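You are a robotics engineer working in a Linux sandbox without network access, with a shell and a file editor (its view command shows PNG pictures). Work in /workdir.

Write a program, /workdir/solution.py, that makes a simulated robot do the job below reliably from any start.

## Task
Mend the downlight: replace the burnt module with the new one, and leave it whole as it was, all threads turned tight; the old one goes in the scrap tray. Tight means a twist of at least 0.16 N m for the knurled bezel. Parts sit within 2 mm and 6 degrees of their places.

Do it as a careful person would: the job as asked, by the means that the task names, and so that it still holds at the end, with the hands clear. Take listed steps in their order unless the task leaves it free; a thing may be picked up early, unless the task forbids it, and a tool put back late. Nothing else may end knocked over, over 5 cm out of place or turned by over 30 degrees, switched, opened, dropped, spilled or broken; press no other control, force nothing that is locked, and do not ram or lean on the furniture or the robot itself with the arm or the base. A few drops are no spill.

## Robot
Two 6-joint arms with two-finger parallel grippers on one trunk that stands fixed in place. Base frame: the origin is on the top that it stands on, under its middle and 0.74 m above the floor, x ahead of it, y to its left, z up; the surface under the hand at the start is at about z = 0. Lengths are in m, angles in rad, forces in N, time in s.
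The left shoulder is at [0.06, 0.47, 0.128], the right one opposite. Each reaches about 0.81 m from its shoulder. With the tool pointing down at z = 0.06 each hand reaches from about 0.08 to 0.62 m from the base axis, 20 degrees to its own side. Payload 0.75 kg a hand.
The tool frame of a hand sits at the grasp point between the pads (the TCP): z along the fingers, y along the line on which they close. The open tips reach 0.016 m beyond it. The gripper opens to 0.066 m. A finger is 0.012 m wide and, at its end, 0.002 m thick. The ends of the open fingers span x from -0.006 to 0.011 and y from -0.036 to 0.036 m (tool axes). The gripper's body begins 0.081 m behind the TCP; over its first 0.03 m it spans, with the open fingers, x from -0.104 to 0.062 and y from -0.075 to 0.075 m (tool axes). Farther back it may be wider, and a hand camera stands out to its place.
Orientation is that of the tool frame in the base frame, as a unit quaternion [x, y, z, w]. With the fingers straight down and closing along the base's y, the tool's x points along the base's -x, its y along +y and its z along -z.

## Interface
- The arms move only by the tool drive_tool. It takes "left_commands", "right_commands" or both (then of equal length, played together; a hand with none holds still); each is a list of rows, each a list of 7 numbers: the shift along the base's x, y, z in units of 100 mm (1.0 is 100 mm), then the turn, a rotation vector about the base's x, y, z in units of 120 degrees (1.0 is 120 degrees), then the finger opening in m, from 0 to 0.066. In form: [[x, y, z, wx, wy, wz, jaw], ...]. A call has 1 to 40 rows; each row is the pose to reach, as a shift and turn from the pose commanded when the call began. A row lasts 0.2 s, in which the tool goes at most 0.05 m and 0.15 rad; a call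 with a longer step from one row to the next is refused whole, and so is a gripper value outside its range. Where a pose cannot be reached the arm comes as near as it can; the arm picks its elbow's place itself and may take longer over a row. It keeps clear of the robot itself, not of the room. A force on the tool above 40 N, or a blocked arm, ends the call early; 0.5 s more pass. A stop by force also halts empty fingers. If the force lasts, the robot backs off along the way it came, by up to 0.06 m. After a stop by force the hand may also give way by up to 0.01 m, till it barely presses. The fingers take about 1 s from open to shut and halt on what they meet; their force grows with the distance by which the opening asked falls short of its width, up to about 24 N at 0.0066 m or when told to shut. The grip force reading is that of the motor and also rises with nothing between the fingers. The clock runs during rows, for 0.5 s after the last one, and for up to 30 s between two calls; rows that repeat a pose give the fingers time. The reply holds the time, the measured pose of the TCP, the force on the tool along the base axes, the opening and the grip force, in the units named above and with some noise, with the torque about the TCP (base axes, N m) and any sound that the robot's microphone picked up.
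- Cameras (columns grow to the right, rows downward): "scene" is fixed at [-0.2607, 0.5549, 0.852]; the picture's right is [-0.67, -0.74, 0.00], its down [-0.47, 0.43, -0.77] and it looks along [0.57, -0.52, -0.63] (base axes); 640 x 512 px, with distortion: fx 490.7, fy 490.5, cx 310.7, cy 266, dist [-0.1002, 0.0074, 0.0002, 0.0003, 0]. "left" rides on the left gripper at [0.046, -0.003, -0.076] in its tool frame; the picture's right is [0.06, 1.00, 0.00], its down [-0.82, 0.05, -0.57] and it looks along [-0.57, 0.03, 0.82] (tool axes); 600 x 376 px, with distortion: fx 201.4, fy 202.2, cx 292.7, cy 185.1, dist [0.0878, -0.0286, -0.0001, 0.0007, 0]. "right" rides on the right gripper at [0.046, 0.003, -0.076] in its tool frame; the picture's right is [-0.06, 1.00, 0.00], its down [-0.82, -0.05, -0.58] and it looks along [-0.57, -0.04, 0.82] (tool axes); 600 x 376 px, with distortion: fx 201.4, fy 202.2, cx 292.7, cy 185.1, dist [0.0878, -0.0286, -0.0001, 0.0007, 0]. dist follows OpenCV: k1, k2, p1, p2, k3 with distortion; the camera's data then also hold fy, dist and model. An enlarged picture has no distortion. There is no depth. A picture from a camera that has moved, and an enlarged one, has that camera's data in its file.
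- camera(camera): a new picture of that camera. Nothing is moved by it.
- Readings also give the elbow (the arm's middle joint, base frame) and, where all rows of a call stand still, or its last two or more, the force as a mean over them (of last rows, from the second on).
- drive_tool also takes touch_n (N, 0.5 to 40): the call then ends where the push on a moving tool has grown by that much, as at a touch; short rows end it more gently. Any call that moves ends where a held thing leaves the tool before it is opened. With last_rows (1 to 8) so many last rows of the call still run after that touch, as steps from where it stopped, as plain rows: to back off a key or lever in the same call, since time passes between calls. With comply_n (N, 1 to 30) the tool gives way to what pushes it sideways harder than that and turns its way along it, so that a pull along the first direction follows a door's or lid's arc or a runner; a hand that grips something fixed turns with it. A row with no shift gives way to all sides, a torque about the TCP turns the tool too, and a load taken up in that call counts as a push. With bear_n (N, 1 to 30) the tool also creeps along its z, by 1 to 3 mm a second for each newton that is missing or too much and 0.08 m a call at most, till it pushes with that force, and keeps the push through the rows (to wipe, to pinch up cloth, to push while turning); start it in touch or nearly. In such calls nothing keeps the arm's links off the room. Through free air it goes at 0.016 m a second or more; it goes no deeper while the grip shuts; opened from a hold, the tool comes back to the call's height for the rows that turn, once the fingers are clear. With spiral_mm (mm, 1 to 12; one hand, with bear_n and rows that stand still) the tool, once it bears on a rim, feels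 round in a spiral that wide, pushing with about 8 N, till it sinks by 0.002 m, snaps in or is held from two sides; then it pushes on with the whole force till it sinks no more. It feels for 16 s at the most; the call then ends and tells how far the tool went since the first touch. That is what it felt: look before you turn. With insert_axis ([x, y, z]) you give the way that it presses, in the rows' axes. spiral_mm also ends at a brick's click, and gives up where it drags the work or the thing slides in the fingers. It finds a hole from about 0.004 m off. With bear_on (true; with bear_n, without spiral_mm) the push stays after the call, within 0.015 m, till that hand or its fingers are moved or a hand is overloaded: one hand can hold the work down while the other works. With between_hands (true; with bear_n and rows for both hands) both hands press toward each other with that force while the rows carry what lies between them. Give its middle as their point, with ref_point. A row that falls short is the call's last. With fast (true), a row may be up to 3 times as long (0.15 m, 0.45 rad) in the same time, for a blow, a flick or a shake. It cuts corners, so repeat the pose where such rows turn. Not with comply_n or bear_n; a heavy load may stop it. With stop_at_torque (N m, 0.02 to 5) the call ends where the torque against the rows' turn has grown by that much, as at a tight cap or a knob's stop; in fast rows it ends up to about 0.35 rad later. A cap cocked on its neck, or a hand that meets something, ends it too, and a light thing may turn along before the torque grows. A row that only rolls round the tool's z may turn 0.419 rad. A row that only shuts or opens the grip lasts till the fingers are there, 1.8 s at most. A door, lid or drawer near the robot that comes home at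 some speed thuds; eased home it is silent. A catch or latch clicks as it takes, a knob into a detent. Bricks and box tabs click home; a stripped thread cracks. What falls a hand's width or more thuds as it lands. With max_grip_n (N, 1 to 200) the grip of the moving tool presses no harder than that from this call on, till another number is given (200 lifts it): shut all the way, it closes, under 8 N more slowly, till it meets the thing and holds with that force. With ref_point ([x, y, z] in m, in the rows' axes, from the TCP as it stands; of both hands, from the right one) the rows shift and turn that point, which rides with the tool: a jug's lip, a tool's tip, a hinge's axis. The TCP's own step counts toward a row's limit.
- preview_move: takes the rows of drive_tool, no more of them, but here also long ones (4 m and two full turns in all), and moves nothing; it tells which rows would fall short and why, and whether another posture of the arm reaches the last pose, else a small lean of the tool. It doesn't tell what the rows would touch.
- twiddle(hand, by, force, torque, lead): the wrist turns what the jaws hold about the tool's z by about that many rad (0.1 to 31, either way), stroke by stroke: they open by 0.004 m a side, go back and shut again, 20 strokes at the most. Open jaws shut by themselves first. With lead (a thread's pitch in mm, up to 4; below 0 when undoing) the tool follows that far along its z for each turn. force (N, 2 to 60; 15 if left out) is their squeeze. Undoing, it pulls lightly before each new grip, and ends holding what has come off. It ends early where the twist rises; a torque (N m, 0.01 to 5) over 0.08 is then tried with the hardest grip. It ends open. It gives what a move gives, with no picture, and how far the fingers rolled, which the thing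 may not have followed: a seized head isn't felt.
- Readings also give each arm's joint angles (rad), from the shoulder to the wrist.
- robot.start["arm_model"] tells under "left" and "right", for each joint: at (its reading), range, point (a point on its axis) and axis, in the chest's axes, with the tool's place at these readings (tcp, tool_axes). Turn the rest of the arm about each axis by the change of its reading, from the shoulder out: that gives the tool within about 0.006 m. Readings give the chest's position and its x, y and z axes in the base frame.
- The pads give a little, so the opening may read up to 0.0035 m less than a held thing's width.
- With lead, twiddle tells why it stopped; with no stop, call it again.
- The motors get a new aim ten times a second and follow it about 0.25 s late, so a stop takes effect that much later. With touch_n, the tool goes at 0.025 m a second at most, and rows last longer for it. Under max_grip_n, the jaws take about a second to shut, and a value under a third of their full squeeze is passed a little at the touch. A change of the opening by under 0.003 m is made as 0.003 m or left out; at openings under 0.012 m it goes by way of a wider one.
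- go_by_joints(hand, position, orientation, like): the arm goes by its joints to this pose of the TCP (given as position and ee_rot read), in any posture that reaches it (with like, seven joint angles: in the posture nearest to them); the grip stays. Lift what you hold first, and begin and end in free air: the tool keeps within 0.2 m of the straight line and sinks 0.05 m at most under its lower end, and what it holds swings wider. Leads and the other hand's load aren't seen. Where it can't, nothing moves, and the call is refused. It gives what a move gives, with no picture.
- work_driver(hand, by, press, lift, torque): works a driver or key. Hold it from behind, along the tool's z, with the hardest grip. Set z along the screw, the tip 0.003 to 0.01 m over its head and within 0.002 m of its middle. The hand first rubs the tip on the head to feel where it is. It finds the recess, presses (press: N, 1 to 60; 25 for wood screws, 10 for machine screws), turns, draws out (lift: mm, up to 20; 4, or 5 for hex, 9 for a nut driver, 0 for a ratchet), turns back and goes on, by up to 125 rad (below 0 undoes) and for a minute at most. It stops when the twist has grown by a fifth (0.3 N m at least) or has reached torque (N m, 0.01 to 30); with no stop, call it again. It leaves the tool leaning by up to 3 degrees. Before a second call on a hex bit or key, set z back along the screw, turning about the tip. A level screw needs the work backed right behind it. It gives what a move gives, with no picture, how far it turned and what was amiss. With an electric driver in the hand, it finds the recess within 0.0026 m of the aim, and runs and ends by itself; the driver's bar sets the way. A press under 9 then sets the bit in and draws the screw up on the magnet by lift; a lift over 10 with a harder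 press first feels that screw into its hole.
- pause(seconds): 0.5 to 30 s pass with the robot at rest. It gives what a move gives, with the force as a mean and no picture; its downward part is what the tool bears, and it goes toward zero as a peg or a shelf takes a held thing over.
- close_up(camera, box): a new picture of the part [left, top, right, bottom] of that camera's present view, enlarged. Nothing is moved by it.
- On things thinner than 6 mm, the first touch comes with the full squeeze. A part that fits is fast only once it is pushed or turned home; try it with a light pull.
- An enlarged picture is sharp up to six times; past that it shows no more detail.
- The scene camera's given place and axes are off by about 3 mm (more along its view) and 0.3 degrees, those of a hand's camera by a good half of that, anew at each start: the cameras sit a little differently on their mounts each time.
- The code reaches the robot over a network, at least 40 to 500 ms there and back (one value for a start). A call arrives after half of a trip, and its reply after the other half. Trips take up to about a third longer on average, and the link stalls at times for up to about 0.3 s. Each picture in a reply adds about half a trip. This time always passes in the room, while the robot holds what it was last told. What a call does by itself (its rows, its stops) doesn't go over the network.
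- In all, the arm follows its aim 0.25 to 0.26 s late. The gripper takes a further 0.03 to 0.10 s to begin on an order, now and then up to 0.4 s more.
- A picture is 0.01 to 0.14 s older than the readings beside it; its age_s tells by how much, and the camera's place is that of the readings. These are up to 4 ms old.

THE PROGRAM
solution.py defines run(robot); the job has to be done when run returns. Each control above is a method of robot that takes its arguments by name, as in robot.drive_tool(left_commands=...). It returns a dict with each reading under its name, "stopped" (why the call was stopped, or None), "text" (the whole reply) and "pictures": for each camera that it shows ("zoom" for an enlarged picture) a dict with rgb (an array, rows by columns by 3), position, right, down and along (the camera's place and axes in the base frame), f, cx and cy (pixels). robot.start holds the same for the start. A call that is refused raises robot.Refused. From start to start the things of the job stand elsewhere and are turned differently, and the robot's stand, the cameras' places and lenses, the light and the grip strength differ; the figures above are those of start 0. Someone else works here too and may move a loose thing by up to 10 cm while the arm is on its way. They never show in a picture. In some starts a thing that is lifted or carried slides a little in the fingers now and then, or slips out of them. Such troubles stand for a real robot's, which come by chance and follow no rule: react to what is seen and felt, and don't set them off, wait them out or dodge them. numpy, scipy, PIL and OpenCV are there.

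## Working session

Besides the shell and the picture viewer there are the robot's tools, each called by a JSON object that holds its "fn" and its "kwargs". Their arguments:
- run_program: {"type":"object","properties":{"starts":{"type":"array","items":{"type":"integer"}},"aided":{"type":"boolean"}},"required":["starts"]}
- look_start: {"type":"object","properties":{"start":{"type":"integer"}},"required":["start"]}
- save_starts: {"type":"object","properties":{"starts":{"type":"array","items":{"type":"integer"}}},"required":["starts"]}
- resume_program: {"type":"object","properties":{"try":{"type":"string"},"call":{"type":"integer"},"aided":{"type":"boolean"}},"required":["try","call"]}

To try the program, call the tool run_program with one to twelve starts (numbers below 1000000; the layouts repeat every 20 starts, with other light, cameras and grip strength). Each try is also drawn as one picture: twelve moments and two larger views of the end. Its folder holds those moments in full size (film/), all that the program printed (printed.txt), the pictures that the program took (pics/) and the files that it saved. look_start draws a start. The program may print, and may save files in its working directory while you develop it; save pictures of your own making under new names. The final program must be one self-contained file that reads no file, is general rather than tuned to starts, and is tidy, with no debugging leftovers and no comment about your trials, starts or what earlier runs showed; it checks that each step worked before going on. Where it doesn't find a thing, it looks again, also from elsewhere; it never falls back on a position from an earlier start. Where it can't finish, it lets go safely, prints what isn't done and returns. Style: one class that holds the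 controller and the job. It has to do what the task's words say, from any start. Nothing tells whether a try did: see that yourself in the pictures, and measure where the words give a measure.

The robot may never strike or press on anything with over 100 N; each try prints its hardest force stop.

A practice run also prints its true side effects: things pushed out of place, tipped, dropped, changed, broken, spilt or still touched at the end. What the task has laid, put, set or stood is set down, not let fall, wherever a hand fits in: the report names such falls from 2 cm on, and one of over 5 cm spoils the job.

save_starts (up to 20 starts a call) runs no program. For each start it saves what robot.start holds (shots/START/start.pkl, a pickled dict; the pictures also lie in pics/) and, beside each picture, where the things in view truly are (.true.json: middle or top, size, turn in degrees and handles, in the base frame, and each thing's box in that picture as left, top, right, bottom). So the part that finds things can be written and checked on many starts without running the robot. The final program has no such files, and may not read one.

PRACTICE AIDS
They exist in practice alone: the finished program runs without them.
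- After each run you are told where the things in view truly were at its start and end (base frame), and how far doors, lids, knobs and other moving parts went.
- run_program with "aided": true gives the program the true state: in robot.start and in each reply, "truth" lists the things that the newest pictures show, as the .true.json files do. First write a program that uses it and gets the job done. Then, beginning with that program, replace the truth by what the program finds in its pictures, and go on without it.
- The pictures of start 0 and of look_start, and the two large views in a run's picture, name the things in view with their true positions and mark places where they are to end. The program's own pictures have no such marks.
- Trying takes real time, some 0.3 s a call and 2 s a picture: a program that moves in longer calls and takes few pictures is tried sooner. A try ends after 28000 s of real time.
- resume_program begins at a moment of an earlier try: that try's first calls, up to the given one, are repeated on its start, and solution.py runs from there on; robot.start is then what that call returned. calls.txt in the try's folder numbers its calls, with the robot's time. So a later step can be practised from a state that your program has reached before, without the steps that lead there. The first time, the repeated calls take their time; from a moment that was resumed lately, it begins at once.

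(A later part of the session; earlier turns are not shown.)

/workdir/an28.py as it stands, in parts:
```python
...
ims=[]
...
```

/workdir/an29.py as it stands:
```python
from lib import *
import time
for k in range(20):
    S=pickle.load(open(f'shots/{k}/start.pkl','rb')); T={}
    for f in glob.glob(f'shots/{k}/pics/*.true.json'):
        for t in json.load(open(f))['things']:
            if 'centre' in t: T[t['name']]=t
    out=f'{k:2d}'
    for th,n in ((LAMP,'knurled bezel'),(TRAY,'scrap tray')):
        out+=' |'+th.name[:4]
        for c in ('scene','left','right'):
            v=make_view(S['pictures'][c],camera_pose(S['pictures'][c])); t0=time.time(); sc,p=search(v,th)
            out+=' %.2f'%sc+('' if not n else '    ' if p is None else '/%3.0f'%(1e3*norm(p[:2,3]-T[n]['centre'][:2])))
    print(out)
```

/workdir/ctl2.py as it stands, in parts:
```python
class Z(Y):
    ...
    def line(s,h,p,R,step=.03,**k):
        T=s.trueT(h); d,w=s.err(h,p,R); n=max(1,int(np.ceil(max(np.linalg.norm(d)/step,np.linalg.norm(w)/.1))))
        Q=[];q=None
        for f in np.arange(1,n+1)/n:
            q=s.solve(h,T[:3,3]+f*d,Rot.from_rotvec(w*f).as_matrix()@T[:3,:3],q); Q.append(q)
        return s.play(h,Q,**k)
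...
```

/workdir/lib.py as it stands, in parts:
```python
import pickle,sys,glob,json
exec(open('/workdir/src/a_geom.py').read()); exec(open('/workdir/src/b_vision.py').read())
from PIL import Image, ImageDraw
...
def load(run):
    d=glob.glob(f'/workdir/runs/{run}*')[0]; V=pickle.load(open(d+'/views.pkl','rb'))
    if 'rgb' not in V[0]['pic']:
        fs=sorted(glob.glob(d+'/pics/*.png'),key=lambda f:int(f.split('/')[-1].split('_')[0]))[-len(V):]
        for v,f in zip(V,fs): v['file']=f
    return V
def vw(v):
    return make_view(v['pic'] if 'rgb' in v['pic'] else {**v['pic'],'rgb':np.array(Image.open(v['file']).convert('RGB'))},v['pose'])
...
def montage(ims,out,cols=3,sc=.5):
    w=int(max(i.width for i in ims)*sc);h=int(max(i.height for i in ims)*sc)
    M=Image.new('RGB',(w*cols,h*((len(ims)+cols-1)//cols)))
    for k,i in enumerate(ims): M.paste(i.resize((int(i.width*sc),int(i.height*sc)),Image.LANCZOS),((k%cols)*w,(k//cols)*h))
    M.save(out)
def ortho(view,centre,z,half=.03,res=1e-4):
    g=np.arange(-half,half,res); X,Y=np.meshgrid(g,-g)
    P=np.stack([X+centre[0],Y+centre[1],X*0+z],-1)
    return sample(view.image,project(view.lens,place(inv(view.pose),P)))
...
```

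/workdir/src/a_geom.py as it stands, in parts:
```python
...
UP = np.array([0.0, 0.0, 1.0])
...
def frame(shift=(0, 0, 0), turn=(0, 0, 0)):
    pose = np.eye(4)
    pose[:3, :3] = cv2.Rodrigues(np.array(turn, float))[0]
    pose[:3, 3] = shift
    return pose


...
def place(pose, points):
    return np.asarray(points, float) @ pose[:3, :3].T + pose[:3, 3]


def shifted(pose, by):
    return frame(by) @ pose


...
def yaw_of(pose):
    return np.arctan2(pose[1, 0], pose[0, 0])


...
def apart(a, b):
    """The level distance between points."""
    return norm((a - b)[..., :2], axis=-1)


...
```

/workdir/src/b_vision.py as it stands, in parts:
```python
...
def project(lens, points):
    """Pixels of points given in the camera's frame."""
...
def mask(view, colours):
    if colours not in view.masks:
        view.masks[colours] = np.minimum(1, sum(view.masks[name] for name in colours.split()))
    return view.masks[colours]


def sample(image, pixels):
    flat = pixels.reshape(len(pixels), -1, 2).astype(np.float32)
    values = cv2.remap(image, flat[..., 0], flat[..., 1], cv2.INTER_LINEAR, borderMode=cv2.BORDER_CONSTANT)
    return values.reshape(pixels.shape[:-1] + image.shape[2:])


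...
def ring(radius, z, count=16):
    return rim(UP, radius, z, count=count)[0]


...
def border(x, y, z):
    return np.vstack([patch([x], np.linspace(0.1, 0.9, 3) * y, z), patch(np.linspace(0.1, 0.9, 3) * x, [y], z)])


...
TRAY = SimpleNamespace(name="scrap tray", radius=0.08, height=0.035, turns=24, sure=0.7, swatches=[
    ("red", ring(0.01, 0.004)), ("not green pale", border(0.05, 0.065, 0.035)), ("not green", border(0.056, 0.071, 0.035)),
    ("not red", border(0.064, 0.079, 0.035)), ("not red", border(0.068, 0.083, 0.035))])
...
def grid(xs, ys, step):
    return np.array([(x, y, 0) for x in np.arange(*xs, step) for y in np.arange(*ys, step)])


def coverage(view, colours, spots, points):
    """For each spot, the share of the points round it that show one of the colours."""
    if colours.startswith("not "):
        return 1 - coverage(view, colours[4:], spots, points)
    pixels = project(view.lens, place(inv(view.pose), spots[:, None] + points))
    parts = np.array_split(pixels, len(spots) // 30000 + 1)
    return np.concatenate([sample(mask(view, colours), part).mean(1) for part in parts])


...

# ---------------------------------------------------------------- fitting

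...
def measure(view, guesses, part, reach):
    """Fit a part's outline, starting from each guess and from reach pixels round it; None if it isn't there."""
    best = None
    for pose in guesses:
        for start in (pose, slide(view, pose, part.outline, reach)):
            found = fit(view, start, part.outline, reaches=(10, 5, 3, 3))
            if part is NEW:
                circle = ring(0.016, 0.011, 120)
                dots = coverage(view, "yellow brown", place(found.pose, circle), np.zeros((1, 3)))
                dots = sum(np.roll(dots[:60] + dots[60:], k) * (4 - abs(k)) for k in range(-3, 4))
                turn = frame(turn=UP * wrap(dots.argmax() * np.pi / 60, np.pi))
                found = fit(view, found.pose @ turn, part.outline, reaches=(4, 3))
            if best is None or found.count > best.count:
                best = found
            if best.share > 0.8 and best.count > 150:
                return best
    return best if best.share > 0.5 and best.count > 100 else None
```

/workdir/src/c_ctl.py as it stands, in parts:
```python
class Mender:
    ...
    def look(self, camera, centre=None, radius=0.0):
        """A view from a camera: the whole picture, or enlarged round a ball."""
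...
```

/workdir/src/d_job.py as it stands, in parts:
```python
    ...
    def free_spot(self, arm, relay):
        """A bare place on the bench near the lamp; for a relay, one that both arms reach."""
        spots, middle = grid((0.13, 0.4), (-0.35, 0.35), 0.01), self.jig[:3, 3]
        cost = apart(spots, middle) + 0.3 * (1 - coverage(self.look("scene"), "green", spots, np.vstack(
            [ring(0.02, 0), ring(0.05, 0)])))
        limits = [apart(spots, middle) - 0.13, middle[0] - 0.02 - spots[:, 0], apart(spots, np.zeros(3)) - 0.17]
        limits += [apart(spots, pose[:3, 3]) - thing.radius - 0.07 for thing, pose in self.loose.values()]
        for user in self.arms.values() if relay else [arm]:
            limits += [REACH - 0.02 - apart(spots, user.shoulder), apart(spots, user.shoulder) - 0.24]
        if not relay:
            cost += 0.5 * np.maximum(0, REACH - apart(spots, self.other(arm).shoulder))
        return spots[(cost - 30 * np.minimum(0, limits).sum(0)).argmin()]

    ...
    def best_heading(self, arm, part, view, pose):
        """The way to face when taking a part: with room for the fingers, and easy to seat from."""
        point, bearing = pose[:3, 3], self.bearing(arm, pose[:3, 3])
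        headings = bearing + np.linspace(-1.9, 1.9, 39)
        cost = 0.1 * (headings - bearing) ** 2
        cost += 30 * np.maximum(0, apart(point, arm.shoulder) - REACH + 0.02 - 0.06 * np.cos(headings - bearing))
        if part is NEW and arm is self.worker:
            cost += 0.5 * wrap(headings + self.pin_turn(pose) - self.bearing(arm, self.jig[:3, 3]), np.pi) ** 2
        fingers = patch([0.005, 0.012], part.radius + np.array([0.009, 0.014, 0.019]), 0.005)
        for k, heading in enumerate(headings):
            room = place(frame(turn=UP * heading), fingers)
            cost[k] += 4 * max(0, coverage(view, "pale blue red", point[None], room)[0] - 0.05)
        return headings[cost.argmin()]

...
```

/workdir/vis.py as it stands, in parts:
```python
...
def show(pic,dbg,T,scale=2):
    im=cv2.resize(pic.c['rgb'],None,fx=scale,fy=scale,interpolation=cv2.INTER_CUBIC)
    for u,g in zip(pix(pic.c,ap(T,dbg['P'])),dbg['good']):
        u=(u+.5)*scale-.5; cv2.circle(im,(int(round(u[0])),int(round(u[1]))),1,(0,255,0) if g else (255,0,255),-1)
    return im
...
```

{"fn": "run_program", "kwargs": {"starts": [20,21]}}

```text
start 20: the program ran to its end; ended at 361 s after 285 calls; force stops 0; side effects: none; picture: runs/025_start20/film.png
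truly, at the start (base frame, m): new module middle [0.236, -0.304, 0.008], turned 68.0 degrees; frosted lens middle [0.367, -0.15, 0.091], turned -90.0 degrees; knurled bezel middle [0.367, -0.15, 0.074], turned -90.0 degrees; scrap tray top [0.357, 0.135, 0.004], turned -87.0 degrees; leaflet middle [0.551, -0.249, 0.133], turned -87.0 degrees; screw holder middle [0.267, 0.71, 0.008], turned -90.0 degrees; scrap tray middle [0.357, 0.135, 0.018], turned -87.0 degrees
truly, at the end (base frame, m): new module middle [0.236, -0.304, 0.008], turned 68.0 degrees; round reflector middle [0.334, -0.281, 0.009], turned -101.0 degrees; frosted lens middle [0.334, -0.281, 0.02], turned -101.0 degrees; knurled bezel middle [0.245, -0.1, 0.026], turned 128.0 degrees; burnt module middle [0.307, -0.018, 0.008], turned -64.0 degrees; scrap tray top [0.363, 0.133, 0.004], turned -92.0 degrees; screw holder middle [0.267, 0.71, 0.008], turned -90.0 degrees; leaflet middle [0.551, -0.249, 0.133], turned -87.0 degrees; scrap tray middle [0.363, 0.133, 0.018], turned -92.0 degrees
scrap tray 
269   341       spy scrap tray ('left', 'scene') (array([349.6, 196.8]), 7)
Trying to scrap the burnt module: the scrap tray is not found under the hand.
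269   341 MARK s6 call 269
269   341 WITHDRAW
270   341   SET_DOWN left [310. -10.   0.]
271   345     travel err [ 1.   2.4 17. ] l [-51.4 130.6  38.4] tilt [ 0.2 -0.4] q6 0.02 F [-2.4, 3.7, -0.4] M [0.0, -0.06, -0.01] w 0.0397
272   346     travel err [ 0.4 -0.   1. ] l [-52.  128.1  22.5] tilt [-0.1  0.2] q6 -0.00 F [0.3, -0.3, 1.0] M [0.06, -0.01, 0.0] w 0.0397
273   346     inspect burnt module share 0.87 n 193 at [-52.73 128.35  15.57] tilt [ 3.45 -7.48] yaw 121.2 d [-1.14  0.46  0.57]
273   346     CREEP left 
274   347       .  -4.0 l [-52.6 129.5   5.2] tilt [ 2.3 -4.6] q6 -0.02 F [2.1, -4.3, -1.4] M [0.0, -0.02, 0.03] w 0.0397
275   348       .  -4.0 l [-52.  127.9   2.1] tilt [ 0.9 -1.7] q6 -0.03 F [1.4, -3.4, -1.4] M [0.05, 0.02, -0.01] w 0.0397
276   349       .  -4.0 l [-51.1 127.9   0. ] tilt [ 0.2 -0.4] q6 -0.03 F [1.5, -2.1, -0.5] M [0.09, -0.01, -0.04] w 0.0397
277   350       .  -3.0 l [-51.1 127.8  -0.1] tilt [-0.1  0.3] q6 -0.02 F [0.4, 0.0, 4.2] M [0.09, 0.08, 0.02] w 0.0397
277   350     LET_GO left
278   351       grip l [-51.5 127.6   7. ] tilt [ 10.1 -20.2] q6 -0.02 F [0.0, -0.5, -1.0] M [0.05, 0.02, 0.05] w 0.0548
278   351       CREEP left  0.008
279   352         .   8.0 l [-52.2 128.7   8.6] tilt [  9.7 -19.5] q6 -0.02 F [0.4, 0.6, -1.9] M [-0.04, -0.05, -0.05] w 0.0548
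280   353         .   8.0 l [-50.8 127.7  13.8] tilt [ 10.2 -20. ] q6 -0.02 F [2.5, -4.2, -0.6] M [0.04, 0.03, -0.02] w 0.0548
281   354         .   7.2 l [-52.7 128.3  19.8] tilt [ 10.  -19.5] q6 -0.01 F [0.3, 0.1, -2.4] M [-0.02, -0.04, -0.05] w 0.0548
282   354         .   1.2 l [-51.7 125.8  22.2] tilt [ 10.  -20.3] q6 -0.02 F [1.0, -3.6, -1.9] M [0.05, 0.04, 0.02] w 0.0548
283   355       travel err [0.5 0.6 1.2] l [-51.2 126.3  39.4] tilt [ 10.  -20.6] q6 -0.02 F [-0.3, -0.8, -1.4] M [-0.03, -0.01, -0.01] w 0.0548
283   355   REST left
284   357     travel err [ 1.6  2.1 -0.3] l [-49.5 128.4 138.7] tilt [ 10.6 -20.6] q6 -0.00 F [0.8, -0.8, -1.8] M [-0.03, -0.02, -0.05] w 0.0548
285   361     travel err [-2.9 -1.8  5.8] l [-94.7 606.2 265.8] tilt [1.1 0.1] q6 0.02 F [0.2, -0.8, -2.7] M [-0.03, -0.04, -0.02] w 0.0548
285   361   REST right
285   361 MARK s7 call 285
Not done: scrap the burnt module; fit the new module; put back the reflector and the lens; put back the bezel; tighten the bezel.

start 21: the program ran to its end; ended at 442 s after 372 calls; force stops 0; side effects: none; picture: runs/025_start21/film.png
truly, at the start (base frame, m): new module middle [0.266, -0.196, 0.008], turned -11.0 degrees; frosted lens middle [0.367, -0.15, 0.091], turned -90.0 degrees; knurled bezel middle [0.367, -0.15, 0.074], turned -90.0 degrees; scrap tray top [0.357, 0.135, 0.004], turned -87.0 degrees; scrap tray middle [0.357, 0.135, 0.018], turned -87.0 degrees; leaflet middle [0.559, -0.037, 0.133], turned -87.0 degrees
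truly, at the end (base frame, m): round reflector middle [0.367, -0.15, 0.08], turned -90.0 degrees; frosted lens middle [0.366, -0.15, 0.091], turned -89.0 degrees; knurled bezel middle [0.367, -0.15, 0.075], turned 117.0 degrees; burnt module middle [0.355, 0.14, 0.012], turned -51.0 degrees; scrap tray top [0.357, 0.135, 0.004], turned -87.0 degrees; scrap tray middle [0.357, 0.135, 0.018], turned -87.0 degrees
 q6 -2.82 F [-2.0, -2.4, -1.1] M [0.02, -0.02, -0.05] w 0.066
356   423       .  -1.7 r [ 0.6  0.4 76.2] tilt [0.1 0.2] q6 -2.83 F [2.0, 1.5, 0.9] M [-0.03, 0.03, -0.04] w 0.066
357   424     grip r [ 0.9 -0.2 76.5] tilt [ 0.3 -0. ] q6 -2.83 F [3.6, 2.1, -0.2] M [-0.08, 0.02, -0.01] w 0.056
358   428   >> ['stopped in row 12 (right hand): the torque grew by the amount asked; the commanded pose is now the measured one']
358   428   roll 5.60 r [ 1.  -0.1 76. ] tilt [0.2 0.1] q6 -0.95 F [0.3, 0.4, 3.8] M [0.0, 0.13, -0.25] w 0.056
358   428   SNUG right 0.31
359   429     roll 0.05 r [ 1.  -0.1 76. ] tilt [0.2 0.2] q6 -0.94 F [0.6, 0.7, 2.4] M [-0.04, 0.16, 0.23] w 0.056
360   430     roll 0.05 r [ 1. -0. 76.] tilt [0.2 0.2] q6 -0.89 F [2.0, 1.9, 2.4] M [-0.06, 0.25, 0.31] w 0.056
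361   431     roll 0.05 r [ 1. -0. 76.] tilt [0.3 0.2] q6 -0.84 F [1.1, 1.0, 1.4] M [-0.07, 0.3, 0.32] w 0.056
362   432   grip r [ 1.4  0.4 76. ] tilt [0.3 0.3] q6 -0.83 F [1.6, 1.1, 0.2] M [-0.04, 0.03, 0.04] w 0.066
363   433   roll 0.83 r [-0.1 -0.6 75.7] tilt [-0. -0.] q6 -0.00 F [-0.6, -0.9, -0.2] M [0.03, -0.01, 0.06] w 0.066
364   433   inspect bezel share 0.75 n 181 at [ 0.48 -0.08 48.65] tilt [0.18 0.07] yaw 90.1 d [ 0.48 -0.08  0.15]
364   433   LET_GO right
364   433     CREEP right  0.008
365   434       .   8.0 r [ 1.4  0.9 85.9] tilt [-0.2 -0.2] q6 -0.00 F [-1.9, -1.8, -0.1] M [0.08, 0.0, 0.03] w 0.066
366   435       .   8.0 r [ 0.7  0.  90.7] tilt [-0.7 -0.7] q6 0.00 F [0.3, -0.6, -1.4] M [0.05, 0.03, 0.04] w 0.066
367   436       .   8.0 r [ 0.4  0.9 97.5] tilt [0.1 0.1] q6 0.01 F [3.7, 3.4, 0.0] M [0.04, 0.02, 0.03] w 0.066
368   437       .   8.0 r [ -1.5  -1.2 105.2] tilt [-0.5 -0.5] q6 0.01 F [0.9, 0.1, -1.1] M [0.01, -0.02, 0.06] w 0.066
369   438       .   2.9 r [ -0.2   0.4 108.9] tilt [-0.2 -0.2] q6 0.01 F [0.0, 0.3, -1.2] M [-0.02, -0.03, -0.04] w 0.066
370   438     travel err [-0.3 -0.3 -1.4] r [ -0.5   0.1 123.5] tilt [ 0. -0.] q6 0.01 F [-0.5, 0.0, -1.3] M [0.01, 0.04, -0.05] w 0.066
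The bezel is down and holds a twist of over 0.24 N m.
370   438 MARK s10 call 370
370   438 WITHDRAW
370   438   REST left
370   438   REST right
371   439     travel err [0.2 0.1 0.8] r [ -0.3   0.2 138.8] tilt [ 0. -0.] q6 0.01 F [-0.6, 0.6, -2.0] M [0.07, 0.01, -0.06] w 0.066
372   442     travel err [-3.4  0.6  2.8] r [-107.2 -317.3  262.8] tilt [ 1.  -0.1] q6 -0.04 F [-0.7, 1.0, -1.3] M [0.0, -0.01, -0.02] w 0.066
372   442 MARK s11 call 372
The downlight is mended.
```

```bash
cd /workdir; cat > lg.sh <<'E'
#!/bin/bash
# lg.sh run from to
awk -v a=$2 -v b=$3 '{n=$1+0; if($1 ~ /^[0-9]+$/) cur=n; if(cur>=a && cur<=b) print}' /workdir/runs/$1*/printed.txt | sed 's/  */ /g; s/\[ /[/g; s/array//g' | cut -c1-${4:-150}
E
chmod +x lg.sh; grep -n "MARK\|Trying" runs/025_start20/printed.txt; ./lg.sh 025_start20 150 215
```

```text
10:  6     3 MARK s1 call 6
26: 20    39 MARK s2 call 20
89: 70   115 MARK s3 call 70
139:109   149 MARK s4 call 109
175:134   171 MARK s5 call 134
251:Trying to scrap the burnt module: the scrap tray is not found under the hand.
272:Trying to scrap the burnt module: the scrap tray is not found under the hand.
293:Trying to scrap the burnt module: the scrap tray is not found under the hand.
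314:Trying to scrap the burnt module: the scrap tray is not found under the hand.
335:Trying to scrap the burnt module: the scrap tray is not found under the hand.
356:Trying to scrap the burnt module: the scrap tray is not found under the hand.
357:269   341 MARK s6 call 269
380:285   361 MARK s7 call 285
150 187 travel err [-0.2 -0.2 30. ] r [-121.5 147.7 51.6] tilt [-0.4 0. ] q6 -0.01 F [-1.5, -3.3, -0.6] M [-0.04, -0.01, 0.04] w 0.0397
151 188 travel err [0.5 1.2 0.9] r [-120.8 149.2 22.4] tilt [-0. -0.2] q6 -0.01 F [-1.0, 0.6, 1.2] M [-0.06, 0.01, -0.03] w 0.0397
152 188 inspect burnt module share 0.91 n 201 at [-121.29 148.96 14.14] tilt [-0.15 -0.17] yaw 111.8 d [0.17 -0.31 -0.73]
152 188 CREEP right 
153 189 . -4.0 r [-121.4 147.3 10.2] tilt [-0. -0.1] q6 -0.01 F [0.8, 0.6, 0.7] M [-0.01, 0.03, 0.0] w 0.0397
154 190 . -4.0 r [-121.3 147.7 5.7] tilt [-0. -0.2] q6 -0.01 F [1.1, -0.2, 1.1] M [-0.05, 0.0, -0.03] w 0.0397
155 191 . -4.0 r [-121.4 148.1 1.8] tilt [-0. -0.2] q6 -0.01 F [0.7, 0.1, 1.5] M [-0.04, 0.04, 0.0] w 0.0397
156 191 . -1.8 r [-122.1 147.9 0.2] tilt [-0. -0.2] q6 -0.00 F [1.2, -0.4, 0.3] M [-0.01, 0.04, 0.0] w 0.0397
156 191 LET_GO right
157 192 grip r [-122.1 147.7 7.1] tilt [5.2 13.6] q6 -0.00 F [-0.1, 0.1, 0.9] M [-0.1, -0.01, 0.03] w 0.0548
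157 192 CREEP right 0.008
158 193 . 8.0 r [-121.9 147.7 15. ] tilt [4.8 12.3] q6 -0.00 F [-0.8, -2.8, -1.0] M [0.0, -0.02, 0.05] w 0.0548
159 194 . 6.1 r [-121.4 148.5 19.1] tilt [5.3 13.3] q6 0.00 F [2.1, 3.2, -0.6] M [-0.01, -0.04, 0.06] w 0.0548
160 195 . 2.0 r [-121.7 147.6 21.7] tilt [5.3 13.4] q6 0.00 F [2.1, 2.8, -1.6] M [0.05, -0.02, 0.01] w 0.0548
161 196 travel err [-0.9 -1.5 0. ] r [-122.6 146.1 37.8] tilt [5.2 13.3] q6 -0.00 F [0.1, -0.7, -1.8] M [0.03, -0.07, 0.04] w 0.0548
161 196 REST right
162 197 travel err [-1.3 -0.3 0.6] r [-123.9 145.9 139. ] tilt [5.3 13.5] q6 0.00 F [0.2, -0.1, -2.2] M [-0.02, -0.06, 0.01] w 0.0548
163 201 travel err [-1.8 0.3 3.2] r [-93.8 -331.7 263.2] tilt [0.3 -0.1] q6 -0.07 F [-2.0, 0.7, -2.5] M [0.03, -0.03, 0.0] w 0.0548
163 201 TAKE_FROM_BENCH left burnt module
163 201 APPROACH left burnt module
164 205 travel err [-3.3 -1.3 -9.3] l [-125.5 146.8 62.6] tilt [4.8 -12.6] q6 0.02 F [-1.8, 3.3, -0.1] M [-0.02, -0.01, 0.01] w 0.058
165 205 inspect burnt module share 0.97 n 217 at [-118.52 140.93 3.21] tilt [1.48 0.63] yaw 111.7 d [3.6 -7. 3.21]
165 205 correct True share 0.97 n 217 [0.16 4.33 3.32 -21.69 0.67 22.49]
165 205 GRASP left burnt module -1.19647718369871
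166 206 travel err [2.1 0.5 -0.4] l [-110.5 143.1 26.6] tilt [5.3 -12.9] q6 -0.02 F [-0.6, -0.5, 1.0] M [0.06, -0.01, 0.01] w 0.058
166 206 CREEP left 0.007
167 207 . -7.0 l [-113.3 142.9 18.9] tilt [5.4 -13.2] q6 -0.00 F [-1.6, 0.7, 1.6] M [0.0, -0.01, -0.02] w 0.058
168 208 . -7.0 l [-113.5 142.3 12.3] tilt [5.1 -13.3] q6 -0.01 F [0.5, -0.4, 1.9] M [0.03, 0.04, 0.0] w 0.058
169 209 . -3.3 l [-111. 142.8 9.4] tilt [5.1 -13.3] q6 -0.02 F [0.2, -0.8, 1.5] M [0.06, 0.0, 0.03] w 0.058
169 209 SETTLE left 0.001
170 210 . -0.0 l [-111. 142.9 9. ] tilt [5.1 -13.3] q6 -0.01 F [0.7, -1.0, 0.5] M [-0.03, 0.01, 0.01] w 0.058
171 211 . 0.0 l [-112.3 142.8 8.6] tilt [5.1 -13.1] q6 -0.01 F [0.5, -0.2, 0.8] M [-0.02, 0.0, -0.03] w 0.058
172 212 grip l [-112.7 143.8 7.6] tilt [5. -13.] q6 -0.01 F [1.5, -1.1, 1.9] M [0.05, -0.09, -0.02] w 0.0397
173 212 inspect burnt module share 0.89 n 197 at [-112.93 142.94 0.52] tilt [0.25 0.01] yaw 110.7 d [-0.31 0.39 0.52]
174 214 travel err [0.9 0.2 -2. ] l [-112.4 143.4 26. ] tilt [0.2 0.1] q6 -0.01 F [0.8, 0.8, -2.8] M [-0.01, -0.01, 0.03] w 0.0397
174 214 SCRAP left
175 215 travel err [-0.1 0.6 -0.2] l [-112.5 144. 49.7] tilt [0.1 0.1] q6 -0.00 F [0.4, 0.6, -1.6] M [-0.04, 0.05, 0.04] w 0.0397
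176 217 travel err [1. 1. 2.5] l [47.7 155.7 70. ] tilt [-0.2 0.1] q6 0.00 F [-3.7, 4.0, -0.3] M [-0.04, 0.04, 0.0] w 0.0397
177 217 inspect burnt module share 0.85 n 189 at [48.13 154.59 62.79] tilt [0.06 -0.14] yaw 126.8 d [0.02 -0.97 0.28]
177 217 FIND scrap tray 
179 217 spy scrap tray ('left', 'scene') (([344., 146.]), 7)
180 224 travel err [-1.2 -1.1 -0.8] l [-19.7 283. 66.7] tilt [0.1 0.1] q6 0.01 F [2.0, -2.1, -0.7] M [-0.03, -0.05, 0.0] w 0.0397
181 224 inspect burnt module share 0.84 n 185 at [-19.7 282.5 59.29] tilt [0.04 0.21] yaw 130.6 d [-0.47 -0.41 0.07]
181 224 FIND scrap tray 
182 224 spy scrap tray ('left', 'scene') (([349.6, 196.8]), 7)
183 228 travel err [1.2 0.9 0.6] l [-11.5 335.7 68.1] tilt [-0.4 0.2] q6 0.01 F [1.5, -2.2, -0.5] M [0.0, -0.07, 0.03] w 0.0397
184 228 inspect burnt module share 0.84 n 187 at [-11.83 335.35 60.9 ] tilt [-0.18 -0.06] yaw 136.1 d [-0.78 -0.26 0.25]
184 228 FIND scrap tray 
186 228 spy scrap tray ('left', 'scene') (([344., 148.]), 7)
187 234 travel err [-1. 0. -0.2] l [-19.4 286. 67.2] tilt [0.2 0.3] q6 0.00 F [-1.3, 3.4, 0.1] M [-0.04, -0.01, 0.02] w 0.0397
188 234 inspect burnt module share 0.83 n 185 at [-19.08 284.99 60.14] tilt [0.19 0.27] yaw 130.7 d [-0.03 -0.94 0.38]
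188 234 FIND scrap tray 
189 234 spy scrap tray ('left', 'scene') (([341.33, 194.67]), 30)
Trying to scrap the burnt module: the scrap tray is not found under the hand.
189 234 RECOVER
191 239 travel err [-0.6 0.9 -1.3] l [-19.5 286.2 81.6] tilt [0.3 0.3] q6 -0.00 F [-0.9, 0.6, -2.8] M [-0.02, -0.03, 0.03] w 0.0397
191 239 BRING burnt module tray
191 239 SCRAP left
192 240 travel err [2.1 0.1 0.4] l [-18.9 332.8 67.8] tilt [-0.4 -0.1] q6 0.02 F [1.4, -2.5, -1.1] M [-0.05, -0.02, -0.01] w 0.0397
193 240 inspect burnt module share 0.84 n 186 at [-18.97 332.07 60.48] tilt [-0.37 -0.32] yaw 135.7 d [-0.55 -0.71 0.1 ]
193 240 FIND scrap tray 
195 240 spy scrap tray ('left', 'scene') (([344.8, 148.8]), 7)
196 246 travel err [-0.3 0.4 -0.9] l [-17.9 287.2 66.6] tilt [-0.2 0.3] q6 0.00 F [-1.5, 1.9, 0.1] M [-0.01, 0.0, -0.01] w 0.0397
197 246 inspect burnt module share 0.86 n 190 at [-17.69 286.28 59.76] tilt [-0.09 0.24] yaw 131.1 d [-0.24 -0.86 0.64]
197 246 FIND scrap tray 
198 246 spy scrap tray ('left', 'scene') (([342.29, 195.43]), 30)
199 249 travel err [0.6 0.7 0.1] l [-19.5 334.2 67.6] tilt [0.1 0.3] q6 0.01 F [2.5, -2.1, -0.7] M [-0.04, -0.03, 0.03] w 0.0397
200 249 inspect burnt module share 0.84 n 186 at [-19.69 333.83 60.41] tilt [0.14 0.01] yaw 136.2 d [-0.6 -0.25 0.29]
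200 249 FIND scrap tray 
202 249 spy scrap tray ('left', 'scene') (([346., 148.]), 7)
203 256 travel err [-0.4 -0.1 -0.1] l [-16.8 286. 67.4] tilt [-0.3 -0.2] q6 0.00 F [-2.8, 2.6, -0.7] M [-0.02, -0.06, 0.02] w 0.0397
204 256 inspect burnt module share 0.84 n 186 at [-16.42 284.73 60.15] tilt [-0.22 -0.09] yaw 131.0 d [-0.04 -1.25 0.24]
204 256 FIND scrap tray 
205 256 spy scrap tray ('left', 'scene') (([344., 194.]), 30)
Trying to scrap the burnt module: the scrap tray is not found under the hand.
205 256 RECOVER
207 260 travel err [-0.9 1.3 -0.7] l [-17.3 286.4 82.3] tilt [-0.3 -0.1] q6 0.01 F [0.0, -0.6, -1.9] M [-0.07, -0.04, 0.02] w 0.0397
207 260 BRING burnt module tray
207 260 SCRAP left
208 262 travel err [1.4 0.3 -0.1] l [-17. 332.3 67.4] tilt [0.1 0.2] q6 0.02 F [2.2, -2.0, -0.8] M [-0.03, -0.05, -0.06] w 0.0397
209 262 inspect burnt module share 0.84 n 187 at [-16.93 331.55 60.52] tilt [0.21 -0.08] yaw 136.5 d [-0.36 -0.68 0.62]
209 262 FIND scrap tray 
211 262 spy scrap tray ('left', 'scene') (([344.8, 148.8]), 7)
212 268 travel err [-0.7 0.1 -0.4] l [-18.3 286.9 67. ] tilt [0.1 0.1] q6 -0.00 F [-1.7, 2.8, 1.0] M [-0.05, 0.02, 0.01] w 0.0397
213 268 inspect burnt module share 0.85 n 188 at [-18.04 286.02 59.75] tilt [0.19 0.09] yaw 131.4 d [-0.15 -0.85 0.18]
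213 268 FIND scrap tray 
214 268 spy scrap tray ('left', 'scene') (([342.29, 195.43]), 30)
215 272 travel err [2.1 0.9 -0.4] l [-17.9 334.3 67. ] tilt [-0.5 0.1] q6 0.02 F [2.6, -2.8, -0.7] M [-0.01, -0.05, -0.01] w 0.0397
```

```bash
cd /workdir; ./lg.sh 025_start20 0 8; cat > show.py <<'E'
from lib import *
run=sys.argv[1]; ns=[int(x) for x in sys.argv[4:]]
V=[v for v in load(run) if v['n'] in ns]; ims=[]
for v in V:
    im=Image.open(v['file']).convert('RGB'); ImageDraw.Draw(im).text((3,3),f"{v['n']} {v['tag']}",fill=(255,0,255)); ims.append(im)
montage(ims,'mine/show.png',int(sys.argv[2]),float(sys.argv[3]))
E
python show.py 025_start20 3 .7 5 178 179 182 185 189
```

```text
 0 0 SURVEY
 0 0 FIND lamp
 1 0 spy lamp ('scene', 'left', 'right') (([362., -138.]), 0)
 2 0 REST left
 3 3 travel err [-0.5 0.1 1.4] l [-92.4 608.1 261.4] tilt [0.6 -0. ] q6 -0.01 F [2.4, -0.7, 1.4] M [0.02, -0.04, 0.02] w 0.0661
 3 3 FIND scrap tray
 5 3 spy scrap tray ('scene', 'left', 'right') (([409.02, 16.6 ]), 120)
 5 3 FIND new module
 6 3 spy new module ('scene', 'left', 'right') (([234.73, -294.55]), 0)
 6 3 MARK s1 call 6
 6 3 CALIBRATE
 7 10 travel err [-0.1 0.4 -2.2] r [-13.7 -14.5 167.8] tilt [7.4 8.1] q6 0.00 F [-2.0, -3.2, -1.2] M [-0.02, 0.04, -0.06] w 0.0661
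 8 10 correct True share 0.94 n 294 [-2.13 3.95 2.92 29.77 40.64 -13.27]
```

View /workdir/mine/show.png

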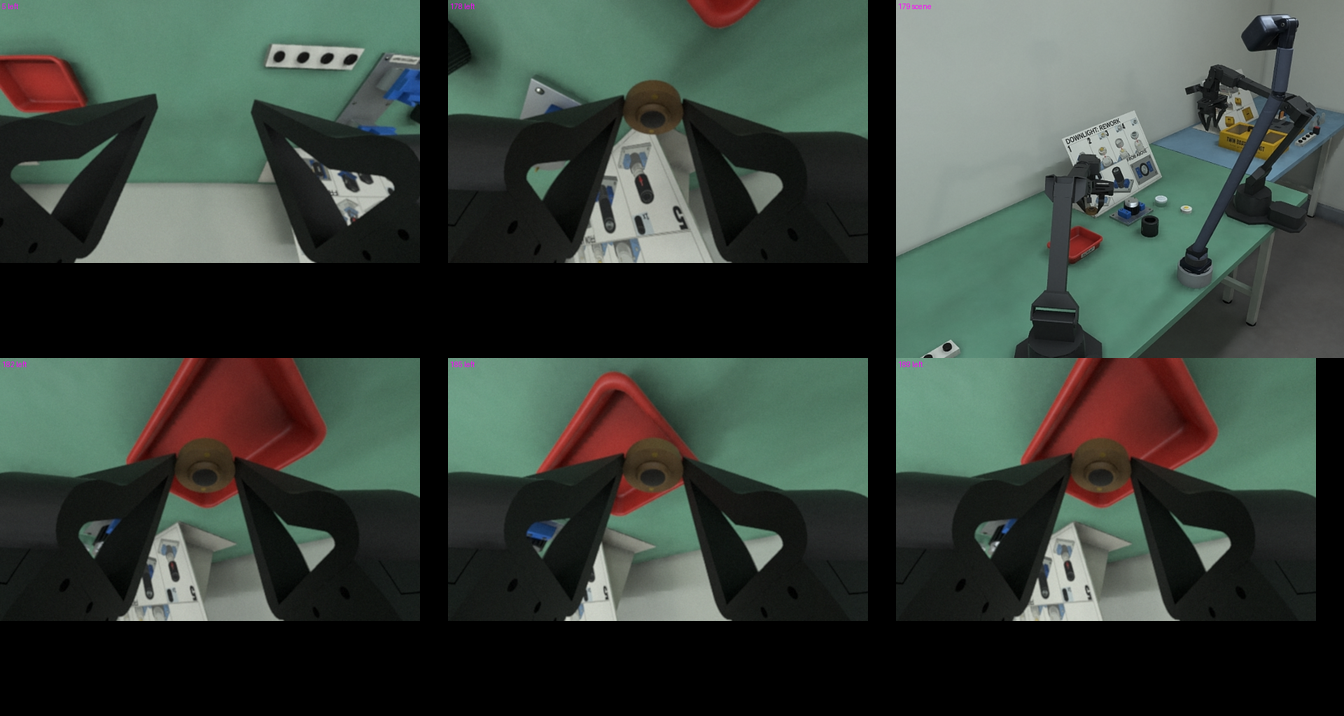

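```bash
cd /workdir; cat > an30.py <<'E'
from lib import *
ims=[]
for v in load('025_start20'):
    if v['n'] in (4,5,179,182,185,189):
        w=vw(v)
        o=ortho(w,(.357,.135),.034,.13,5e-4); im=Image.fromarray(np.clip(o,0,255).astype(np.uint8)); d=ImageDraw.Draw(im)
        c=place(frame((0,0,0),UP*np.radians(3)),[(.06,.075,0),(-.06,.075,0),(-.06,-.075,0),(.06,-.075,0),(.06,.075,0)])
        d.line([((x+.13)/5e-4,(.13-y)/5e-4) for x,y,_ in c],fill=(0,255,255)); ims.append(im)
montage(ims,'mine/tray2.png',3,.8)
E
python an30.py
```

```text
(no output)
```

View /workdir/mine/tray2.png

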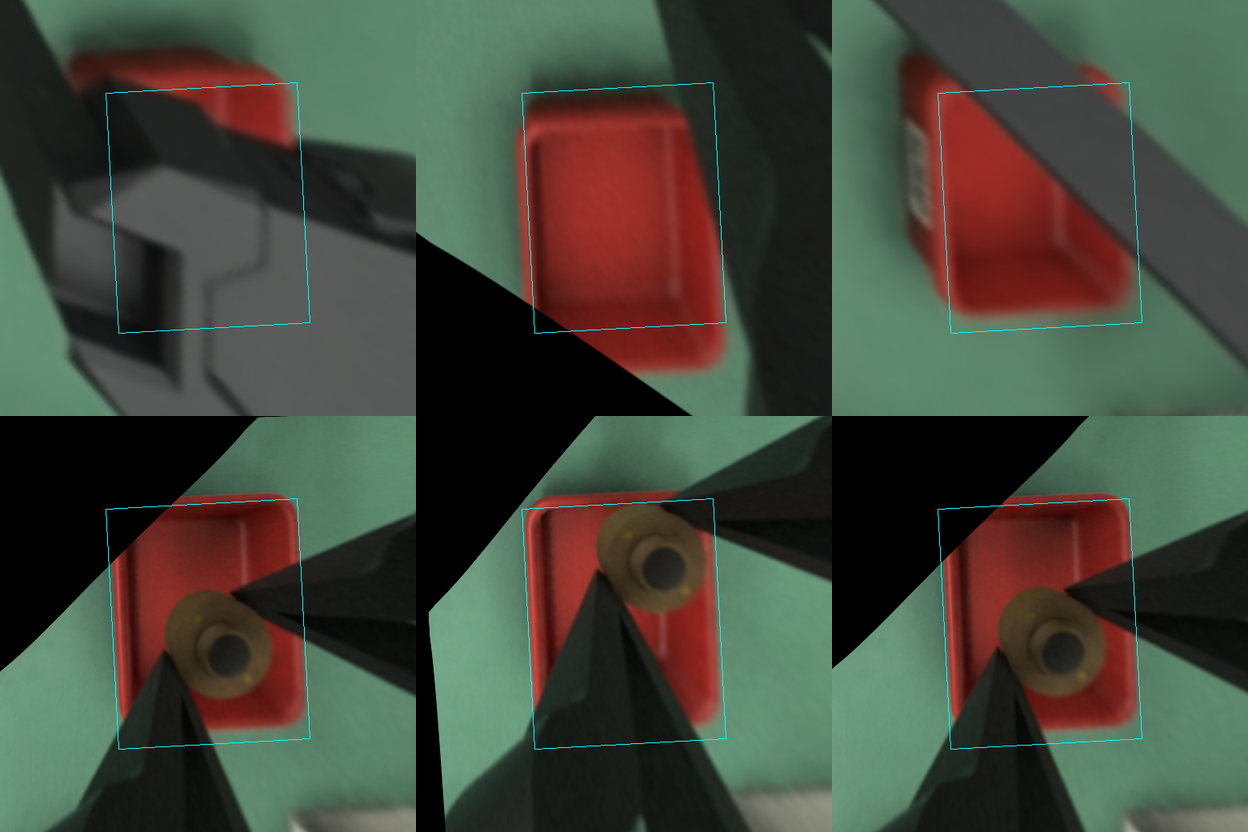

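```bash
cd /workdir; python - <<'E'
p='src/b_vision.py'; s=open(p).read()
a=s.index('TRAY = '); b=s.index('# hold:')
s=s[:a]+'''TRAY = SimpleNamespace(name="scrap tray", radius=0.08, height=0.035, turns=18, sure=0.2, swatches=[
    ("red", border(0.055, 0.07, 0.034), "green", border(0.065, 0.08, 0.034)), ("not green", border(0.055, 0.07, 0.034)),
    ("not green", border(0.044, 0.059, 0)), ("not red", border(0.07, 0.085, 0.034))])

'''+s[b:]
a=s.index('def coverage('); b=s.index('# ---------------------------------------------------------------- fitting')
s=s[:a]+'''def coverage(view, spots, colours, points, *more):
    """For each spot, the share of the points round it that show one of the colours (and likewise for more pairs)."""
    if colours.startswith("not "):
        return 1 - coverage(view, spots, colours[4:], points)
    pairs, shares = [(colours, points), *zip(more[::2], more[1::2])], []
    for part in np.array_split(spots, len(spots) // 30000 + 1):
        shown = [sample(mask(view, colours), project(view.lens, place(inv(view.pose), part[:, None] + points)))
                 for colours, points in pairs]
        shares.append(np.prod(shown, 0).mean(1))
    return np.concatenate(shares)


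def search(view, thing):
    """The pose on the bench at which a thing's swatches fit a picture best, and how well they do."""
    best = 0.0, None
    spots = grid((0.0, 0.7), (-0.6, 0.6), min(0.004, thing.radius / 8))
    for yaw in np.arange(thing.turns) * np.pi / thing.turns:
        turn, left, score = frame(turn=UP * yaw), spots, np.ones(len(spots))
        for swatch in thing.swatches:
            if len(left):
                score = score * coverage(view, left, *(x if isinstance(x, str) else place(turn, x) for x in swatch))
                left, score = left[score > 0.05], score[score > 0.05]
        if len(left) and score.max() > best[0]:
            top = score > 0.9 * score.max()
            top &= norm(left - left[score.argmax()], axis=1) < thing.radius / 2
            best = score.max(), shifted(turn, left[top].mean(0))
    return best


'''+s[b:]
s=s.replace('coverage(view, "yellow brown", place(found.pose, circle), np.zeros((1, 3)))','coverage(view, place(found.pose, circle), "yellow brown", np.zeros((1, 3)))')
open(p,'w').write(s)
p='src/d_job.py'; s=open(p).read()
s=s.replace('''        cost = apart(spots, middle) + 0.3 * (1 - coverage(self.look("scene"), "green", spots, np.vstack(
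            [ring(0.02, 0), ring(0.05, 0)])))
''','''        cluttered = coverage(self.look("scene"), spots, "not green", np.vstack([ring(0.02, 0), ring(0.05, 0)]))
        cost = apart(spots, middle) + 0.3 * cluttered
''')
s=s.replace('coverage(view, "pale blue red", point[None], room)','coverage(view, point[None], "pale blue red", room)')
open(p,'w').write(s)
E
cat > an27.py <<'E'
from lib import *
import time
for run,top in (('021',300),('025_start20',200),('025_start21',400)):
  for v in load(run):
    if not v['file'].endswith('zoom.png') and v['n']<top:
        t=time.time(); sc,p=search(vw(v),TRAY); print(v['n'],v['file'].split('/')[-1],v['tag'],'%.2f'%sc,p is not None and ((p[:2,3]-(.357,.135))*1e3,round(np.degrees(yaw_of(p)))),'%.1f'%(time.time()-t))
E
sed -i "s/((LAMP,'knurled bezel'),(TRAY,'scrap tray'))/((TRAY,'scrap tray'),)/" an29.py
python an27.py > mine/o27.txt & python an29.py; wait; cat mine/o27.txt
```

```text
 0 |scra 0.45/  3 0.22/ 22 0.32/ 38
 1 |scra 0.19/ 11 0.66/  7 0.21/ 31
 2 |scra 0.49/ 10 0.00     0.11/ 70
 3 |scra 0.34/  3 0.67/ 13 0.15/ 48
 4 |scra 0.61/  5 0.48/ 19 0.11/ 20
 5 |scra 0.43/ 13 0.62/ 15 0.12/ 41
 6 |scra 0.74/  5 0.37/ 13 0.18/ 38
 7 |scra 0.74/  3 0.75/  8 0.52/ 21
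 8 |scra 0.19/ 35 0.60/ 14 0.25/ 48
 9 |scra 0.29/  5 0.75/  6 0.32/  8
10 |scra 0.30/ 11 0.96/  7 0.39/ 21
11 |scra 0.45/  5 0.70/ 24 0.28/ 44
12 |scra 0.39/  5 0.75/ 13 0.18/ 17
13 |scra 0.22/  7 0.63/ 12 0.26/ 40
14 |scra 0.88/  3 0.71/ 22 0.21/ 53
15 |scra 0.66/ 16 0.42/ 31 0.20/ 49
16 |scra 0.49/  5 0.69/ 18 0.29/  2
17 |scra 0.21/  8 0.61/  9 0.18/ 47
18 |scra 0.65/  3 0.66/ 11 0.10/ 27
19 |scra 0.53/  7 0.70/ 12 0.45/ 19
1 001_scene.png scene 0.45 (array([3., 1.]), 0) 4.0
4 004_scene.png scene 0.45 (array([3., 1.]), 0) 4.6
5 005_scene.png scene 0.45 (array([3., 1.]), 0) 4.2
95 113_scene.png scene 0.45 (array([3., 1.]), 0) 4.0
123 144_scene.png scene 0.44 (array([3., 1.]), 0) 3.3
149 172_scene.png scene 0.44 (array([3., 1.]), 0) 3.1
190 216_left.png left 0.30 (array([ 3., 13.]), 0) 3.5
193 220_left.png left 0.25 (array([ 1., 11.]), 10) 3.3
194 221_scene.png scene 0.22 (array([-1.,  3.]), 10) 3.4
1 001_scene.png scene 0.21 (array([-3.,  9.]), 0) 3.2
4 004_scene.png scene 0.11 (array([-19.67,  21.  ]), 170) 3.3
5 005_left.png left 0.23 (array([ -4.2, -26.2]), 10) 3.3
6 006_scene.png scene 0.11 (array([-31.,  17.]), 70) 4.4
94 111_scene.png scene 0.11 (array([-33.,  17.]), 70) 3.7
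121 141_scene.png scene 0.11 (array([-33.,  17.]), 70) 3.9
148 170_scene.png scene 0.11 (array([-33.,  17.]), 70) 4.0
178 203_left.png left 0.12 (array([-19., -19.]), 30) 3.9
179 204_scene.png scene 0.19 (array([-3.,  9.]), 0) 3.9
182 207_left.png left 0.50 (array([-1.,  7.]), 0) 3.5
185 210_left.png left 0.51 (array([-1.,  9.]), 0) 3.6
186 211_scene.png scene 0.18 (array([-1.,  9.]), 0) 4.0
189 214_left.png left 0.49 (array([-1.,  7.]), 0) 4.0
194 219_left.png left 0.54 (array([-1.,  7.]), 0) 3.3
195 220_scene.png scene 0.20 (array([-1.,  9.]), 0) 3.1
198 223_left.png left 0.50 (array([-1.,  9.]), 0) 3.7
1 001_scene.png scene 0.22 (array([9., 1.]), 0) 3.2
4 005_scene.png scene 0.22 (array([9., 1.]), 0) 3.6
5 006_left.png left 0.30 (array([ 11., -11.]), 10) 3.3
6 007_scene.png scene 0.22 (array([9., 1.]), 0) 3.4
91 108_scene.png scene 0.22 (array([9., 1.]), 0) 3.6
118 138_scene.png scene 0.22 (array([9., 1.]), 0) 4.1
144 166_scene.png scene 0.22 (array([9., 1.]), 0) 4.1
172 196_left.png left 0.12 (array([-14.33,  -9.67]), 20) 3.9
173 197_scene.png scene 0.28 (array([7., 1.]), 0) 3.9
176 200_left.png left 0.35 (array([-1.,  1.]), 10) 3.7
198 224_right.png right 0.24 (array([  7., -11.]), 0) 3.7
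```

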